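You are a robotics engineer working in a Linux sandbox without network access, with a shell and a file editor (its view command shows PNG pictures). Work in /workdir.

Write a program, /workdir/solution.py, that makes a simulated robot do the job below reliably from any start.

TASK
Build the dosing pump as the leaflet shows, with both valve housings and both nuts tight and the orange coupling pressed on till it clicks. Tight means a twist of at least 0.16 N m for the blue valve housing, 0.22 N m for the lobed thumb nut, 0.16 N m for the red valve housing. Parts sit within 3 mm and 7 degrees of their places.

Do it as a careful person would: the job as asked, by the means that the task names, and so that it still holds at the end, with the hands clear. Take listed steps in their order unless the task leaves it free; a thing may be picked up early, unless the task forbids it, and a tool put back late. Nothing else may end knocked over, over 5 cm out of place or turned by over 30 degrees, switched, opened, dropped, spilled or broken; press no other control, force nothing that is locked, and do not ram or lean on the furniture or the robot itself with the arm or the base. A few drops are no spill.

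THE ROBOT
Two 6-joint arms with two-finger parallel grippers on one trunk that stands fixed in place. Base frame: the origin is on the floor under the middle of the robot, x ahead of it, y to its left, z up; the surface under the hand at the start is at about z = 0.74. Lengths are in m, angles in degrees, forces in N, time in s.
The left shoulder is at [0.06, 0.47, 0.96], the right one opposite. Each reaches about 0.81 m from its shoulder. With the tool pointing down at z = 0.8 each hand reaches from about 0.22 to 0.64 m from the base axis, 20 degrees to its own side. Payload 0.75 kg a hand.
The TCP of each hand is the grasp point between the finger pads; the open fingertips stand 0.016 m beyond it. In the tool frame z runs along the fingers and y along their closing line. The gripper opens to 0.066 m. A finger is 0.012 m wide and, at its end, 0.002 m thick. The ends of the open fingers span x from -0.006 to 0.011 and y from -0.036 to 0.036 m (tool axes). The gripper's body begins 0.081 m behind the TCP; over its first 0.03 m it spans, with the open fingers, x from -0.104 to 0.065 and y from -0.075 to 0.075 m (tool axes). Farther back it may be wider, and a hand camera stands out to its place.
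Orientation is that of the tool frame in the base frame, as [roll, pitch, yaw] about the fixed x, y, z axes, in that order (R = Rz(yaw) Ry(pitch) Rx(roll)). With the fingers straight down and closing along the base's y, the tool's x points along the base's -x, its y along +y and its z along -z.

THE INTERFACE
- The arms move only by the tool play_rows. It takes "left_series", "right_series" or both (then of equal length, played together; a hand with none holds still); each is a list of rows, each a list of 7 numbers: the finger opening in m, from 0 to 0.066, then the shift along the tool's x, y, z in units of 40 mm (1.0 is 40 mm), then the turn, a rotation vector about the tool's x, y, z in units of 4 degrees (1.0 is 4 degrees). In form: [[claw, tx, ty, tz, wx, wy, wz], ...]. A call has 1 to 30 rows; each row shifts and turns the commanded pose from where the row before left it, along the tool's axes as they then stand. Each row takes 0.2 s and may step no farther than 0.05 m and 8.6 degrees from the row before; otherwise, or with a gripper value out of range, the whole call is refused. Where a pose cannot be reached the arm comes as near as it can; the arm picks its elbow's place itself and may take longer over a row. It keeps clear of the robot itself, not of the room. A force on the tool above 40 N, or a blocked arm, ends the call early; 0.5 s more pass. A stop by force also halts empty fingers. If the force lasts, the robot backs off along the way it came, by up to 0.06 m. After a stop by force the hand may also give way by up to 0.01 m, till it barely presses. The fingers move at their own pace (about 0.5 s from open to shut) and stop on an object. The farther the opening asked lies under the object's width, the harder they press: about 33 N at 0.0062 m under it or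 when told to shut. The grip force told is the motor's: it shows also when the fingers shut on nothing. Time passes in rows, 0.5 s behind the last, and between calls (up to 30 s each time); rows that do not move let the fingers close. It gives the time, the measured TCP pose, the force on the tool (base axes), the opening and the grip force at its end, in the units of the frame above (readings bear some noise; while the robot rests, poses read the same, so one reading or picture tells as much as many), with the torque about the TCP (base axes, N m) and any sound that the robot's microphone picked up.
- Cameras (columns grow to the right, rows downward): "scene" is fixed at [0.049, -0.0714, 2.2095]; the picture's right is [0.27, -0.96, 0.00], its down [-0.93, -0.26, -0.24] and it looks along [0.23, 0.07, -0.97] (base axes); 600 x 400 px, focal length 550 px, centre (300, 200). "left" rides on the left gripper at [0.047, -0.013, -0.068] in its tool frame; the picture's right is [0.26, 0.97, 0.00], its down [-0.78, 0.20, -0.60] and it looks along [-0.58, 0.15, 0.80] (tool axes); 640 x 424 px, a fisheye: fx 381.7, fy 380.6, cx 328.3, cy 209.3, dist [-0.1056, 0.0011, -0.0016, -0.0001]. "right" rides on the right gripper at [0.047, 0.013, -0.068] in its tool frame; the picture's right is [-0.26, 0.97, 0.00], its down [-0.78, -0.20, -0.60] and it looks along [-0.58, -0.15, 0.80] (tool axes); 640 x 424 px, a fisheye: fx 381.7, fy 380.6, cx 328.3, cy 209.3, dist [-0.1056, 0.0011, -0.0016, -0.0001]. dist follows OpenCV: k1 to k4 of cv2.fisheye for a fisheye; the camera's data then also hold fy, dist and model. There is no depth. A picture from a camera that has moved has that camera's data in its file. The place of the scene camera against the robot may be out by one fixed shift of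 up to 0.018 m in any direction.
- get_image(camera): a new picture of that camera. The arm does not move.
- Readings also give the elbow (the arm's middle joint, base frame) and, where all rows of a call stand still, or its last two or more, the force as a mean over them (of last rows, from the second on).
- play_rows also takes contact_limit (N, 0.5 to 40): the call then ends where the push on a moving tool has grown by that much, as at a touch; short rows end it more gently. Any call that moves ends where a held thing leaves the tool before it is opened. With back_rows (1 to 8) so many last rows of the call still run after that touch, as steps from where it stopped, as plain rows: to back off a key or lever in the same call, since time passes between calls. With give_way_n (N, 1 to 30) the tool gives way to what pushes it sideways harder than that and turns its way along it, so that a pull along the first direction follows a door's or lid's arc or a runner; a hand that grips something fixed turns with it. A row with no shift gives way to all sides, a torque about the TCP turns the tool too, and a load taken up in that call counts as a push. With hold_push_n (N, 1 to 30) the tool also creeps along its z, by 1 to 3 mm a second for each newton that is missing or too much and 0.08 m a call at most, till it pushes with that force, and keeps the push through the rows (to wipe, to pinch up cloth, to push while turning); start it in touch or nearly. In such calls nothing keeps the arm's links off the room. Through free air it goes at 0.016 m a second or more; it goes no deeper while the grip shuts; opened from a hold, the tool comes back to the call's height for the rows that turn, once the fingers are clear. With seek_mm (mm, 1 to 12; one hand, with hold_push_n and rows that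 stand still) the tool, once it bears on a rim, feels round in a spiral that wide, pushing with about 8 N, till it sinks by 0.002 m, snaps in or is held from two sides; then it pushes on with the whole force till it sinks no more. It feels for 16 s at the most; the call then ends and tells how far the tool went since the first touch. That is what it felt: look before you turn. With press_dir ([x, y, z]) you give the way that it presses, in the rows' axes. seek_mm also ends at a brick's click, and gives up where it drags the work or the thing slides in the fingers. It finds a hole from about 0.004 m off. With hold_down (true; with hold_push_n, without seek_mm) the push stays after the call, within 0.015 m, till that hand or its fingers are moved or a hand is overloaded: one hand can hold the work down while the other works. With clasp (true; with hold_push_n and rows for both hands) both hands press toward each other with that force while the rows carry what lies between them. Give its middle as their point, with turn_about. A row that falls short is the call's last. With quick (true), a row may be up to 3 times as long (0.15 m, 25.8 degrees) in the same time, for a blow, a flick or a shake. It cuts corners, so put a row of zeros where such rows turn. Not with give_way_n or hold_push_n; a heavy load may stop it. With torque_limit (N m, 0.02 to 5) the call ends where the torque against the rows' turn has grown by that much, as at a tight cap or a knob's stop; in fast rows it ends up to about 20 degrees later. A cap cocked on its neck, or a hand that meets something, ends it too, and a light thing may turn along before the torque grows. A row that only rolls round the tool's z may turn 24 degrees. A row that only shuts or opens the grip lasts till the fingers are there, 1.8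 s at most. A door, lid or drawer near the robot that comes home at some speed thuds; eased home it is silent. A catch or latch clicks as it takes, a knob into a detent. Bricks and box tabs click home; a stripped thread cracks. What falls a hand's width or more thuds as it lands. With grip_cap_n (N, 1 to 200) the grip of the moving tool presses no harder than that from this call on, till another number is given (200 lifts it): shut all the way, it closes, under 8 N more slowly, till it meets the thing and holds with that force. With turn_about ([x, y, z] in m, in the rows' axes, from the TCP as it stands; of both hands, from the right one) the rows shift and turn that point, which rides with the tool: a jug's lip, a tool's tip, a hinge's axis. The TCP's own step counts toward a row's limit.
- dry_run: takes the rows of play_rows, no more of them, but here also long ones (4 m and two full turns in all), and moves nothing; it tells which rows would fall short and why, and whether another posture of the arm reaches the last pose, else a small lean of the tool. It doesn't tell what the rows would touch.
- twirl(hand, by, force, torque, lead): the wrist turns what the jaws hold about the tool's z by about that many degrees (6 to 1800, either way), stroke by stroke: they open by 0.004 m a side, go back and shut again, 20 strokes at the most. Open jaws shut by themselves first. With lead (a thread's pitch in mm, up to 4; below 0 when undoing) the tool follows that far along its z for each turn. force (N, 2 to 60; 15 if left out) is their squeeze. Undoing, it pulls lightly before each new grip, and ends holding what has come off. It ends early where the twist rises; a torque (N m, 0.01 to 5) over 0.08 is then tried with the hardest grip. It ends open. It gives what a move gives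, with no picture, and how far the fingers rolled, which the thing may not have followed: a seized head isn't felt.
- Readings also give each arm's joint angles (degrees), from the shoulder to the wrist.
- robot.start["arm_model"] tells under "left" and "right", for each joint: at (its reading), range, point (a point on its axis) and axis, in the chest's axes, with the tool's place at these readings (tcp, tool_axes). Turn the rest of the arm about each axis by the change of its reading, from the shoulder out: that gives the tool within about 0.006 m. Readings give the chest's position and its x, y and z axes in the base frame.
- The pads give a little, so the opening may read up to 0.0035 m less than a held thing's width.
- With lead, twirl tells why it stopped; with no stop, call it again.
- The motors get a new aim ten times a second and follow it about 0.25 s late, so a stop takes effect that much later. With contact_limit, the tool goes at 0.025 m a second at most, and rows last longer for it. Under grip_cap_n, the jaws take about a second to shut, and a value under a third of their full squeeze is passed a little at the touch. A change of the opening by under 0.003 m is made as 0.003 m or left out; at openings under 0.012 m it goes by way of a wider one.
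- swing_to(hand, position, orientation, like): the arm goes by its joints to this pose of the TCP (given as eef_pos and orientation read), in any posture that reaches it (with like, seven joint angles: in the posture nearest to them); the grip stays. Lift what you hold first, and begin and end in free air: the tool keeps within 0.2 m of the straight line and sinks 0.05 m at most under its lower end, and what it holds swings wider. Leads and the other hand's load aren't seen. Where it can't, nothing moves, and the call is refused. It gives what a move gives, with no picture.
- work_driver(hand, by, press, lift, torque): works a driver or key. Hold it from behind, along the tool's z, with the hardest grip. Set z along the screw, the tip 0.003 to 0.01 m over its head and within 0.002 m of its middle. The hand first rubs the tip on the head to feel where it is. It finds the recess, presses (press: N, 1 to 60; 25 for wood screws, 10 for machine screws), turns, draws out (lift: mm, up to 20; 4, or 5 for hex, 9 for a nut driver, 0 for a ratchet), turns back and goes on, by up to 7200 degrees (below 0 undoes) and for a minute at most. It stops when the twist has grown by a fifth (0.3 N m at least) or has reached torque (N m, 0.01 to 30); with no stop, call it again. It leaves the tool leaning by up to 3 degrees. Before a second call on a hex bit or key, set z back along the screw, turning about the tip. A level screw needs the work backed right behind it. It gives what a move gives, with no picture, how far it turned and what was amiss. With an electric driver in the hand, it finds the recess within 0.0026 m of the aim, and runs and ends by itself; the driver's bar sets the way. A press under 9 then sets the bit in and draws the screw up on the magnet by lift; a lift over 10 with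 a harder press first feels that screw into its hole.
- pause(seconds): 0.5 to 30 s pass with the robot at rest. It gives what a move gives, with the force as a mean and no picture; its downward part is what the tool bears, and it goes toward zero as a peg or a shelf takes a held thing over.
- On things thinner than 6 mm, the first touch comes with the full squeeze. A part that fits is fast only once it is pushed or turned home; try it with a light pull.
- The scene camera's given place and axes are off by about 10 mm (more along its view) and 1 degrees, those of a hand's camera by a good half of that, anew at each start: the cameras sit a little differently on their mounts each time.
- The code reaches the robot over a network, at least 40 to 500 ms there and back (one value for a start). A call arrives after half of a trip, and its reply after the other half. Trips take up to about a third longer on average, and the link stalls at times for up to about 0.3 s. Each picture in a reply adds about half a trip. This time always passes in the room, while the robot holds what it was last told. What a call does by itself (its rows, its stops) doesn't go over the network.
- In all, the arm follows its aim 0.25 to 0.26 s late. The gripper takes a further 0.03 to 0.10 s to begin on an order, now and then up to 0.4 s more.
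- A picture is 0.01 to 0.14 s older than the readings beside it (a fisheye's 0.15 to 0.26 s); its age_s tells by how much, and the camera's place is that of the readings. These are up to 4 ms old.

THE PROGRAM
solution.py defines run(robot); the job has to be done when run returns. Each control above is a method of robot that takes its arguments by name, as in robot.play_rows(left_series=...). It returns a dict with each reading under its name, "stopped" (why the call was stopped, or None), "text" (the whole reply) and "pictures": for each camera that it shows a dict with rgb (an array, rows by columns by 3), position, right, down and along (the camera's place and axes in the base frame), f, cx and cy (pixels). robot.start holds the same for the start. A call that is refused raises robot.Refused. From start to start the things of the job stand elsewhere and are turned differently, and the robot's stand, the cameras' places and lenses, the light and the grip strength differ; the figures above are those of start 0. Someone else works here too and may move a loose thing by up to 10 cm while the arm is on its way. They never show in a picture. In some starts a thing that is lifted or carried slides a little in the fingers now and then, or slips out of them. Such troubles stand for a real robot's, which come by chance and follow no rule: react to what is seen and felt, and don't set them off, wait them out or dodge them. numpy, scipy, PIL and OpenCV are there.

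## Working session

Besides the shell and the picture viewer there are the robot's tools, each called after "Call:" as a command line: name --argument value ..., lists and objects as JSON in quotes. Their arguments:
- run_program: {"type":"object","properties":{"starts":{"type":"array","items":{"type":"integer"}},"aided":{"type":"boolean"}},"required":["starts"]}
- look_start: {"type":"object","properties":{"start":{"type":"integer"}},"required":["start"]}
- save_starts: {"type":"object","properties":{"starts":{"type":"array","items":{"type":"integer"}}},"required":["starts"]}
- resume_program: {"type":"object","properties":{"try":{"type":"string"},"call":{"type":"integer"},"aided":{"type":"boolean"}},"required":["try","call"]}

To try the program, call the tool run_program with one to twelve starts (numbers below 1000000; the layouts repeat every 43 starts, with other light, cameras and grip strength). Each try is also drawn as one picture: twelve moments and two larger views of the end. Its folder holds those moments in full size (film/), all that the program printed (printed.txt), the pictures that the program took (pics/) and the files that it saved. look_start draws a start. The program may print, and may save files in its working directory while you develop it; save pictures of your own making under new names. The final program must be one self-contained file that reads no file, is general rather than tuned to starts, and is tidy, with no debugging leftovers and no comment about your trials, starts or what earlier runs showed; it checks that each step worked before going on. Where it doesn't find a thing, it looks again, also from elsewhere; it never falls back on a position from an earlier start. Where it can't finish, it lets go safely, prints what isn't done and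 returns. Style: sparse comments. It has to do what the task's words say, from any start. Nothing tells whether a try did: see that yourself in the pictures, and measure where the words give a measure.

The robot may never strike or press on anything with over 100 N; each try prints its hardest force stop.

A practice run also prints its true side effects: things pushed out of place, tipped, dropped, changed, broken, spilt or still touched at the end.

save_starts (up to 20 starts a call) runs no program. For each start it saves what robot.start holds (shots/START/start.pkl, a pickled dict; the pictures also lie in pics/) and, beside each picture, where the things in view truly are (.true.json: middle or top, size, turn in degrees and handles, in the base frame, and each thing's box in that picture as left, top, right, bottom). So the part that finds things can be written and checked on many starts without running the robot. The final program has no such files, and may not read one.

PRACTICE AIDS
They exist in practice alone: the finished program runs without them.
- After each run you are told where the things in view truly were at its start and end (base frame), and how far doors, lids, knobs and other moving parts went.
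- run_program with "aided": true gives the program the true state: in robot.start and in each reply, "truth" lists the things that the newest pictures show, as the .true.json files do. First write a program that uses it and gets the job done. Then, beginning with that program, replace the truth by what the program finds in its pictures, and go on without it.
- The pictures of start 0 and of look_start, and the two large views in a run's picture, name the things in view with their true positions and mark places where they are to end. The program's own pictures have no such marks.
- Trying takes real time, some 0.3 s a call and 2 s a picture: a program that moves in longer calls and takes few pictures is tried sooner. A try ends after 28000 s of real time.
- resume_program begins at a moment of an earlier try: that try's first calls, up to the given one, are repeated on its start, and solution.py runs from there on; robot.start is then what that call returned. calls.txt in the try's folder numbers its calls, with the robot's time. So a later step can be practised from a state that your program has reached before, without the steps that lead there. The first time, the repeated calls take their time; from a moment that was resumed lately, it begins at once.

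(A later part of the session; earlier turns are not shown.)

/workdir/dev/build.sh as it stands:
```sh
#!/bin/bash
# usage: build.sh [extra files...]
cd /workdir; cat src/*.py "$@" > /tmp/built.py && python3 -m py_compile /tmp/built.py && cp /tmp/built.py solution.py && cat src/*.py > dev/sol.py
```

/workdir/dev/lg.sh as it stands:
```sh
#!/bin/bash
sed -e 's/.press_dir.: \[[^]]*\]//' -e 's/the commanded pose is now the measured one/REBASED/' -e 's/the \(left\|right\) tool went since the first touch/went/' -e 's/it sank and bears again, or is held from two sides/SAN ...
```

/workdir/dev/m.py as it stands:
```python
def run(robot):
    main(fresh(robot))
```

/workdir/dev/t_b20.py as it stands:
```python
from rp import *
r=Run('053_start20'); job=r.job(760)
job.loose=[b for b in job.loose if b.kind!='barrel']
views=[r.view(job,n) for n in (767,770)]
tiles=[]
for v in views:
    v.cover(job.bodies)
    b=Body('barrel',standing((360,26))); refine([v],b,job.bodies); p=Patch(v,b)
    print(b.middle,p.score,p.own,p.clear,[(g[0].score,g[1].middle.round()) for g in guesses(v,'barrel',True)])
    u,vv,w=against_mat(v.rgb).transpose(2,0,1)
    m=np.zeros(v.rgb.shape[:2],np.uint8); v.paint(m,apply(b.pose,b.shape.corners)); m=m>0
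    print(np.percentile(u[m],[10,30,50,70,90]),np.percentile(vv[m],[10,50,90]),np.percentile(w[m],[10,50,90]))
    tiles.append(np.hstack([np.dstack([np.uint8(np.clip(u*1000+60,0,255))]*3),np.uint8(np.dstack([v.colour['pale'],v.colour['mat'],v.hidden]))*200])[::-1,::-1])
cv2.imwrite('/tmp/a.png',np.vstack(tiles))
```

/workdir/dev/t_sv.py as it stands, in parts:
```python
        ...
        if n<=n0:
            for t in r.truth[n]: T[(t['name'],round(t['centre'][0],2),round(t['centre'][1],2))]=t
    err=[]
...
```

```bash
cd /workdir/dev; sed -i 's/for t in r.truth\[n\]: T/for t in r.truth[n] or []: T/' t_sv.py; (python3 t_sv.py 053_start27 053_start20 053_start21 053_start23 053_start25 053_start29 053_start31 053_start22 053_start24 | cut -c1-250) > /tmp/s1.txt 2>&1 & python3 t_sv.py 049_start129 049_start132 049_start135 049_start138 049_start141 049_start144 049_start146 049_start147 049_start87 | cut -c1-250; wait; cat /tmp/s1.txt; python3 t_b20.py; grep -n "clear" ../src/c_vision.py
```

```text
049_start129 20 20 13s [(187, 'nut', np.float64(0.74)), (999, 'base', np.float64(0.77)), (999, 'coupling', np.float64(0.65))] lowest [(np.float64(0.34), 'piston'), (np.float64(0.5), 'ball'), (np.float64(0.51), 'ball')] [(999, 'base', np.float64(0.77)
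049_start132 20 20 12s [(191, 'nut', np.float64(0.76)), (999, 'base', np.float64(0.76)), (999, 'coupling', np.float64(0.7))] lowest [(np.float64(0.47), 'piston'), (np.float64(0.55), 'ball'), (np.float64(0.61), 'ball')] [(999, 'base', np.float64(0.76)
049_start135 20 20 12s [(231, 'nut', np.float64(0.75)), (999, 'base', np.float64(0.74)), (999, 'coupling', np.float64(0.67))] lowest [(np.float64(0.5), 'ball'), (np.float64(0.57), 'ball'), (np.float64(0.61), 'piston')] [(999, 'base', np.float64(0.74)
049_start138 20 20 12s [(999, 'base', np.float64(0.76)), (999, 'coupling', np.float64(0.63)), (999, 'red', np.float64(0.73))] lowest [(np.float64(0.52), 'ball'), (np.float64(0.55), 'ball'), (np.float64(0.6), 'piston')] [(999, 'base', np.float64(0.76)
049_start141 20 20 13s [(999, 'base', np.float64(0.73)), (999, 'coupling', np.float64(0.72)), (999, 'red', np.float64(0.66))] lowest [(np.float64(0.52), 'ball'), (np.float64(0.52), 'barrel'), (np.float64(0.58), 'ball')] [(999, 'base', np.float64(0.73
049_start144 20 20 11s [(999, 'base', np.float64(0.71)), (999, 'coupling', np.float64(0.69)), (999, 'red', np.float64(0.71))] lowest [(np.float64(0.49), 'ball'), (np.float64(0.54), 'ball'), (np.float64(0.58), 'piston')] [(999, 'base', np.float64(0.71
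049_start146 20 19 12s [(187, 'nut', np.float64(0.73)), (999, 'base', np.float64(0.77)), (999, 'coupling', np.float64(0.54))] lowest [(np.float64(0.5), 'piston'), (np.float64(0.51), 'ball'), (np.float64(0.54), 'coupling')] [(999, 'base', np.float64(0
049_start147 20 20 11s [(999, 'base', np.float64(0.75)), (999, 'coupling', np.float64(0.75)), (999, 'red', np.float64(0.71))] lowest [(np.float64(0.53), 'ball'), (np.float64(0.58), 'piston'), (np.float64(0.6), 'ball')] [(999, 'base', np.float64(0.75)
049_start87 20 20 11s [(183, 'nut', np.float64(0.77)), (999, 'base', np.float64(0.75)), (999, 'coupling', np.float64(0.72))] lowest [(np.float64(0.51), 'piston'), (np.float64(0.56), 'ball'), (np.float64(0.58), 'ball')] [(999, 'base', np.float64(0.75)
053_start27 20 20 11s [(999, 'spacer', np.float64(0.77)), (999, 'spacer', np.float64(0.79)), (999, 'yoke', np.float64(0.71))] lowest [(np.float64(0.52), 'ball'), (np.float64(0.53), 'ball'), (np.float64(0.6), 'nut')] [(999, 'base', np.float64(0.77))]
053_start20 20 20 12s [(999, 'spacer', np.float64(0.8)), (999, 'spacer', np.float64(0.84)), (999, 'yoke', np.float64(0.78))] lowest [(np.float64(0.4), 'piston'), (np.float64(0.52), 'coupling'), (np.float64(0.53), 'ball')] [(999, 'base', np.float64(0.
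053_start21 20 20 11s [(999, 'spacer', np.float64(0.77)), (999, 'spacer', np.float64(0.79)), (999, 'yoke', np.float64(0.75))] lowest [(np.float64(0.58), 'ball'), (np.float64(0.59), 'ball'), (np.float64(0.62), 'piston')] [(999, 'base', np.float64(0.68
053_start23 20 20 12s [(999, 'spacer', np.float64(0.72)), (999, 'spacer', np.float64(0.79)), (999, 'yoke', np.float64(0.72))] lowest [(np.float64(0.51), 'ball'), (np.float64(0.57), 'piston'), (np.float64(0.58), 'coupling')] [(999, 'base', np.float64(
053_start25 20 20 12s [(999, 'spacer', np.float64(0.79)), (999, 'spacer', np.float64(0.84)), (999, 'yoke', np.float64(0.81))] lowest [(np.float64(0.5), 'ball'), (np.float64(0.58), 'piston'), (np.float64(0.59), 'ball')] [(999, 'base', np.float64(0.74)
053_start29 20 20 12s [(999, 'spacer', np.float64(0.78)), (999, 'spacer', np.float64(0.79)), (999, 'yoke', np.float64(0.76))] lowest [(np.float64(0.39), 'piston'), (np.float64(0.49), 'ball'), (np.float64(0.6), 'ball')] [(999, 'base', np.float64(0.78)
053_start31 20 20 11s [(999, 'spacer', np.float64(0.82)), (999, 'spacer', np.float64(0.83)), (999, 'yoke', np.float64(0.77))] lowest [(np.float64(0.54), 'piston'), (np.float64(0.55), 'ball'), (np.float64(0.61), 'seal')] [(999, 'base', np.float64(0.81
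053_start22 20 20 12s [(999, 'spacer', np.float64(0.77)), (999, 'spacer', np.float64(0.79)), (999, 'yoke', np.float64(0.76))] lowest [(np.float64(0.54), 'ball'), (np.float64(0.54), 'piston'), (np.float64(0.56), 'ball')] [(999, 'base', np.float64(0.74
053_start24 20 20 13s [(999, 'spacer', np.float64(0.78)), (999, 'spacer', np.float64(0.78)), (999, 'yoke', np.float64(0.81))] lowest [(np.float64(0.59), 'ball'), (np.float64(0.59), 'ball'), (np.float64(0.59), 'piston')] [(999, 'base', np.float64(0.74
[359.2   24.1  777.25] 0.6404928768689205 0.7591958939264328 1.0 [(np.float64(0.413508215085885), array([691.,  39., 762.])), (np.float64(0.4912472204063949), array([362.,  30., 777.]))]
[0.01 0.03 0.04 0.05 0.1 ] [0.03 0.06 0.08] [-0.22 -0.13  0.03]
[359.2   24.   777.25] 0.5353888913109427 0.6901004304160688 1.0 [(np.float64(0.37744554284513304), array([359.,  31., 777.]))]
[0.01 0.02 0.04 0.04 0.1 ] [0.03 0.05 0.07] [-0.22 -0.12  0.04]
33:            'clear': (u > 0.02) & (u + v > 0.06) & greyish}
```

```bash
cd /workdir; dev/lg.sh 053_start26 170 | awk '$1>=790 && $1<=830' | head -40; echo; dev/lg.sh 053_start22 200 | awk '$1>=1345 && $1<=1470' | cut -c1-150 | head -90
```

```text
 790   approach True 8 off [-1.5 -0.5 68.3] tilt [ 0.1  0.3 -0.3] F [-0.3 -0.4  0.9] t 1040.7
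 791   press off [ 2.1 -2.  68.1] tilt [-0.3 -0.6 -0.1] F [ 1.  -2.2  4.4] t 1044.5
 792     >> {'hold_push_n': 4, , 'seek_mm': 3} went: [-0.0017, -0.0037, -0.0055]
 792   seek off [ 1.  -6.2 62.8] tilt [-0.6 -0.9 -0.4] F [-6.2  7.7  4.1] t 1061.2
 793   hold 10.9 n 91 support 0.57 fav 0.33 [-0.   0.3  0.1] [-0.  -0.1  0. ] est lean 1.2 foot [534.8 -54.6 844.8]
 794   press off [ 1.8 -6.6 62.8] tilt [-0.8 -0.9 -0.3] F [-1.2 -0.2  5.3] t 1065.5
 795     >> {'hold_push_n': 4, , 'seek_mm': 3} went: [0.0014, -0.0067, -0.0631] | stop3: SANK; REBASED
 795   seek off [ 9.4 -9.5  0.3] tilt [ 1.2 -4.2 -0.2] F [-2.1  2.5  0.3] t 1082.5
 796   hold 11.3 n 91 support 0.38 fav 0.33 [-0.2  0.   0.2] [-0.  -0.1  0. ] est lean 4.5 foot [543.5 -58.1 782.6]
 800   hold 10.9 n 91 support 0.49 fav 0.33 [-0.2  0.2 -0. ] [-0.  -0.1 -0. ] est lean 4.4 foot [543.4 -57.  862.8]
 800   base support 0.00 n 0 [0.  0.  0.1] z 0.0 yaw -1.2
 803   base support 0.00 n 0 [0.  0.  0.1] z 0.0 yaw -1.2
 806   base support 0.80 n 26 [ 0.2 -0.4  0.1] z 0.0 yaw -1.2
 807 TROUBLE the base is not where it was
 812   hold 10.9 n 91 support 0.45 fav 0.33 [-0.4  0.1  0. ] [ 0.  -0.2 -0. ] est lean 0.6 foot [383.7 114.  765.8]
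 812   bare -1.00 of 0
 817   touch off [-1.1 -0.1  0.1] tilt [0.2 0.7 0.2] F [0.4 0.6 2.1] t 1108.0
 830   found base 2 [533. -51. 815.] score 0.57 False
 830 MOVE piston right cost 4.5 at [381. 116. 806.] to [533. -50. 782.]

1345   base support 0.75 n 487 [-0.1  0.1  0.3] z 0.2 yaw -1.2
1351   click 5 [ 0.6  0.2 -1.4] [-3.  -2.2  6. ] [-0.21  1.27  0.08  0.08  0.18 -0.22]
1352   click 8 [ 0.3  0.3 -1.6] [ 0.1  1.1 10.9] [-0.04  1.56  0.37 -0.04  0.26 -0.22]
1353   click 12 [-0.  -0.1 -1.7] [-1.2 -1.2 10.5] [ 0.01  1.75  0.37  0.1   0.15 -0.16]
1354   click 16 [-0.7 -0.6 -2.2] [ 0.9  0.7 17.7] [ 0.02  2.56  0.82  0.14 -0.01 -0.14]
1355   click 20 [-0.9 -0.3 -2.3] [ 1.1  1.6 22.4] [-0.01  2.99  0.76  0.06  0.16 -0.14]
1356   click 24 [-1.4 -1.  -2.7] [-3.  -6.4 18.4] [ 0.04  3.17  0.88  0.05 -0.22 -0.09]
1357   click 28 [-1.5 -1.3 -3.1] [-2.3 -2.3 31.9] [-0.21  4.71  1.63  0.02  0.12 -0.18]
1358   click 31 [-1.7 -1.3 -3.2] [-1.6 -1.2 31.4] [-0.16  4.62  1.57 -0.07  0.32 -0.15]
1359   click 34 [-1.8 -1.4 -3.2] [ 0.4  0.8 36. ] [-0.15  5.08  1.72  0.1   0.45 -0.21]
1360   click 37 [-2.6 -1.4 -3. ] [-3.8 -4.6 28.6] [-0.13  5.18  1.91  0.    0.12 -0.18]
1361     >> {} stop4: the force on the tool passed its limit at 44 N (the readings are from after the stop); REBASED
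1361   click 50 [-2.  -2.3 -3.7] [-1.7 -2.1  0.7] [-0.  0.  0.  0.  0. -0.]
1365   base support 0.77 n 484 [ 0.   0.2 -0.5] z -0.3 yaw -1.3
1365   gauge coupling support 0.51 [-0.4 -0.6 -0.5] z 165.5 own 0.74
1368   base support 0.78 n 469 [0.1 0.  0.1] z -0.2 yaw -1.2
1374   click 5 [ 0.2  0.2 -1. ] [3.  3.2 7.6] [-0.07  1.2   0.17 -0.07  0.29 -0.21]
1375   click 8 [ 0.3  0.2 -0.9] [-3.7 -4.2  2.3] [-0.08  1.23  0.14 -0.09  0.06 -0.2 ]
1376   click 12 [-0.2 -0.  -1. ] [ 1.1  1.5 17.5] [-0.1   2.85  0.78  0.    0.34 -0.11]
1377   click 16 [-0.2 -0.  -1. ] [-4.1 -5.4 10.8] [-0.06  2.28  1.25 -0.02 -0.34 -0.15]
1378   click 20 [-0.3 -0.3 -1.2] [ 2.3  3.6 27.9] [-0.12  3.75  2.02  0.04 -0.07 -0.14]
1379   click 24 [-0.3 -0.2 -1.2] [ 3.6  4.6 24.1] [-0.03  3.2   1.49  0.05 -0.1  -0.15]
1380   click 28 [ 0.2  0.3 -1.1] [-3.9 -5.6 21.9] [ 0.01  3.82  1.54  0.1  -0.12 -0.07]
1381     >> {} stop5: the force on the tool passed its limit at 47 N (the readings are from after the stop); REBASED
1381   click 50 [ 0.2 -1.6 -2.4] [-1.2 -3.5 -0.6] [ 0.  0.  0.  0.  0. -0.]
1385   base support 0.79 n 483 [-0.1 -0.2  0. ] z -0.2 yaw -1.2
1385   gauge coupling support 0.64 [-0.4 -0.1 -2.2] z 163.8 own 0.73
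1388   base support 0.78 n 470 [ 0.   0.3 -0. ] z -0.2 yaw -1.2
1394   click 5 [-0.1 -0.4 -1.8] [1.7 2.1 2.9] [-0.18  1.25  0.1   0.11 -0.11  0.04]
1395   click 8 [-0.8 -0.1 -4.2] [-2.4 -3.1  6.2] [-0.19  1.88  0.22  0.06 -0.1  -0.08]
1396   click 12 [-1.2 -0.3 -4.2] [-4.9 -6.1 12. ] [-0.19  2.74  0.84 -0.01 -0.13 -0.01]
1397   click 16 [-1.4 -0.5 -4.3] [ 0.1  0.3 17.6] [-0.2   3.4   1.31 -0.08  0.16 -0.06]
1398   click 20 [-1.5 -0.5 -4.4] [-0.9 -1.4 19.5] [-0.16  3.71  1.57 -0.16  0.02  0.  ]
1399   click 24 [-1.4 -0.8 -4.5] [ 6.2  7.4 31.8] [-0.19  4.49  1.78 -0.04  0.19  0.08]
1400   click 28 [-1.4 -0.6 -4.5] [-2.9 -4.5 19.4] [-0.18  3.88  1.2  -0.07 -0.14  0.05]
1401     >> {} stop4: the force on the tool passed its limit at 47 N (the readings are from after the stop); REBASED
1401   click 50 [-1.5  0.  -4.5] [-0.2  0.   0.2] [-0.  0.  0.  0.  0.  0.]
1406   base support 0.76 n 452 [0.5 0.5 0.1] z -0.1 yaw -1.3
1406   gauge coupling support 0.51 [-0.4 -0.6 -2. ] z 164.0 own 0.73
1409   base support 0.73 n 483 [-0.5 -0.7  0. ] z -0.1 yaw -1.3
1417   click 5 [-1.3 -0.9 -4.5] [0.5 0.2 7.2] [0.01 1.4  0.07 0.09 0.05 0.19]
1418   click 8 [-1.  -0.4 -4.6] [ 3.6  3.2 13.4] [-0.04  1.56  0.02  0.1   0.29  0.16]
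1419   click 12 [-1.  -0.5 -4.5] [-1.7 -1.4  5.8] [-0.12  1.32 -0.18  0.05  0.03 -0.04]
1420   click 16 [-1.1 -0.6 -4.6] [-3.2 -3.7 14.3] [-0.07  2.9   0.59  0.17  0.07 -0.03]
1421   click 20 [-1.2 -0.7 -4.9] [ 2.1  2.4 25.6] [-0.08  3.87  0.94  0.24  0.42 -0.04]
1422   click 24 [-1.7 -1.1 -4.6] [-0.7  0.4 22.8] [-0.04  3.57  0.86  0.1  -0.01  0.04]
1423     >> {} stop4: the force on the tool passed its limit at 48 N (the readings are from after the stop); REBASED
1423   click 50 [-1.  -2.  -4.6] [1.5 2.5 2.5] [0. 0. 0. 0. 0. 0.]
1428   base support 0.80 n 483 [ 0.1 -0.   0. ] z -0.1 yaw -1.2
1428   gauge coupling support 0.63 [-0.4 -0.2 -2.6] z 163.4 own 0.72
1428 TROUBLE the coupling does not click
1428   click right [48.   7.2]
1431   base support 0.78 n 473 [-0.  -0.1 -0.2] z -0.3 yaw -1.2
1437   click 5 [-0.3  0.1 -5.2] [-1.1 -1.4  4. ] [-0.2   0.85  0.68  0.1  -0.06 -0.09]
1438   click 8 [-0.6 -0.2 -5.2] [-1.6 -2.9  8. ] [-0.22  1.52  0.94  0.13 -0.04 -0.08]
1439   click 12 [-0.8 -0.4 -5.2] [-1.7 -1.3 11.2] [-0.26  2.16  1.3  -0.    0.05  0.09]
1440   click 16 [-0.7 -0.4 -5.3] [ 3.9  3.6 21.8] [-0.12  3.05  1.43 -0.11  0.4   0.09]
1441   click 20 [-0.5 -0.6 -5.3] [ 4.8  7.7 20.5] [-0.17  2.74  1.17 -0.18  0.15  0.12]
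1442   click 24 [ 0.2  0.5 -5.3] [ 1.2  1.5 24. ] [ 0.    3.2   1.21 -0.05  0.05  0.17]
1443   click 28 [ 0.2  0.7 -5.3] [ 2.3  2.4 30.3] [-0.    3.88  1.31  0.01  0.14  0.14]
1444   click 31 [ 0.4  0.8 -5.3] [ 1.8  2.  29.5] [-0.03  4.03  1.15  0.    0.15  0.13]
1445     >> {} heard: snap
1445   click 34 [ 0.2  0.9 -5.8] [-2.3 -1.3 28.3] [-0.04  4.63  1.46  0.03 -0.04  0.12]
1450   base support 0.79 n 448 [0.1 0.3 0.1] z -0.2 yaw -1.2
1450   gauge coupling support 0.55 [-0.1 -0.2  1.2] z 162.2 own 0.78
1450 CHECKPOINT coupling t 2387.3 clock 22:48:47 cpu 198
```

```bash
cd /workdir/runs; for d in 04[1-9]_* 053_*; do [ -f $d/log.txt ] && grep -q "click" $d/log.txt && echo "$d tries $(grep -c 'click 5 ' $d/log.txt) stops $(grep 'passed its limit' $d/log.txt | grep -o 'at [0-9]* N' | tr -d 'atN ' | tr '\n' ' ') | $(grep -A1 'heard: snap' $d/log.txt | tail -1 | cut -c1-70)"; done
```

```text
041_start50 tries 3 stops 42 40 40  | 1480   click 31 [ 3.6 -2.1 -2.2] [0.  0.4 0.3] [ 0.  0.  0.  0.  0. -0
041_start54 tries 1 stops  | 1422   click 24 [-0.2  3.4 -7.5] [-3.8  3.6 23.5] [ 0.09  1.55 -0.09  
041_start58 tries 2 stops 41 48  | 1569   click 48 [ 0.2 -1.5 -3.5] [2.2 2.  1.5] [-0.  0.  0.  0. -0.  0
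041_start60 tries 1 stops  | 1544   click 34 [-0.5  0.5 -5.2] [-0.7  0.6 28.3] [-0.08  5.45  1.65 -
041_start61 tries 1 stops  | 1306   click 37 [-3.3  0.1 -5.2] [ 2.3 -2.6 39.1] [-0.02  6.53  2.24 -
041_start62 tries 1 stops  | 1393   click 28 [-0.9 -2.4 -7. ] [ 0.7 -0.1 28.4] [-0.02  4.46  1.66 -
046_start100 tries 6 stops 42 44 50 49 43  | 1534   click 16 [-0.9 -1.5 -2.1] [-0.7 -0.9 18.5] [ 0.01  3.95  1.43  
046_start105 tries 2 stops 40 46  | 1413   click 50 [-2.3  1.3 -4.9] [-1.8 -1.6 -0.1] [ 0.  0.  0. -0.  0.
046_start88 tries 1 stops  | 1261   click 28 [-1.9 -1.8 -7.5] [ 1.3  2.9 26.4] [ 0.09  4.39  1.04 -
046_start94 tries 2 stops 41 43  | 1644   click 50 [ 0.2  1.  -2.3] [-0.7  1.1 -0.6] [-0.  0.  0. -0.  0.
046_start96 tries 2 stops 45 40  | 1460   click 50 [-0.7  0.2 -3.5] [-2.1 -2.2  0. ] [-0.  0.  0. -0.  0.
049_start129 tries 2 stops 40 48  | 1317   click 50 [-0.1  0.6 -4.6] [-1.6 -2.6 -0.9] [-0.  0.  0.  0.  0.
049_start132 tries 2 stops 40 46  | 1333   click 50 [ 1.   1.9 -4.3] [-4.8 -5.2 -1.7] [-0.  0.  0.  0.  0.
049_start135 tries 1 stops  | 1399   click 28 [ 2.1 -0.  -7.7] [-1.9 -0.6 28.1] [-0.11  4.59  2.39 -
049_start138 tries 1 stops  | 1358   click 37 [-1.5  0.8 -6.8] [ 3.6  0.7 28.9] [ 0.03  5.32  1.77  
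049_start141 tries 1 stops  | 1208   click 28 [ 0.6 -1.3 -6. ] [ 1.3  3.4 26. ] [-0.06  4.77  1.47 -
049_start144 tries 2 stops 44 40  | 1397   click 50 [-0.9 -0.7 -3. ] [-2.4 -2.9 -1.5] [-0.  0.  0.  0.  0.
049_start146 tries 2 stops 45  | 1501   click 5 [ 0.4 -0.5 -0.6] [-1.6  2.   3.8] [-0.11  1.63  0.09 -0
049_start87 tries 2 stops 45 42  | 1753   click 50 [ 2.3  0.5 -3.8] [ 3.7 -2.8  1.5] [-0.  0.  0.  0.  0.
049_start93 tries 3 stops 42 44  | 1535   click 16 [ 2.   2.4 -0.4] [ 4.4  5.2 14.3] [ 0.05  2.48 -0.73 -
049_start99 tries 3 stops 46 41  | 1556   click 28 [ 1.8 -3.5 -5.7] [ 5.   6.5 32.8] [-0.11  4.76  1.23  
053_start21 tries 1 stops  | 1186   click 31 [-0.4  1.  -7.3] [ 3.4 -3.5 33.9] [-0.03  4.94  2.1   
053_start22 tries 5 stops 44 47 47 48  | 1445   click 34 [ 0.2  0.9 -5.8] [-2.3 -1.3 28.3] [-0.04  4.63  1.46  
053_start24 tries 1 stops  | 1452   click 37 [ 0.6 -0.7 -6.1] [ 2.2  1.6 30.3] [ 0.04  5.88  1.59  
053_start25 tries 3 stops 42 44  | 1446   click 28 [-1.1 -0.7 -5.3] [ 3.1  5.2 27.5] [-0.14  5.35  1.73 -
053_start26 tries 1 stops  | 1693   click 20 [ 0.9 -0.5 -5.3] [-2.8 -2.9 21.3] [ 0.    3.26  1.47  
053_start28 tries 1 stops  | 1494   click 24 [ 0.2 -3.3 -6. ] [-4.4  4.5 20.4] [ 0.11  3.11  2.03 -
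053_start29 tries 1 stops  | 1281   click 28 [ 1.8 -1.8 -4.4] [ 4.8  3.1 23.6] [0.18 4.04 1.38 0.03
053_start30 tries 2 stops 43 45  | 1629   click 50 [ 1.1  1.2 -5.1] [-5.   5.1 -2.5] [ 0.  0.  0. -0.  0.
```

```bash
cd /workdir; echo $(( $(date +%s)+170*60 )) > dev/deadline; dev/build.sh dev/wrap.py dev/m.py
```

```text
(no output)
```

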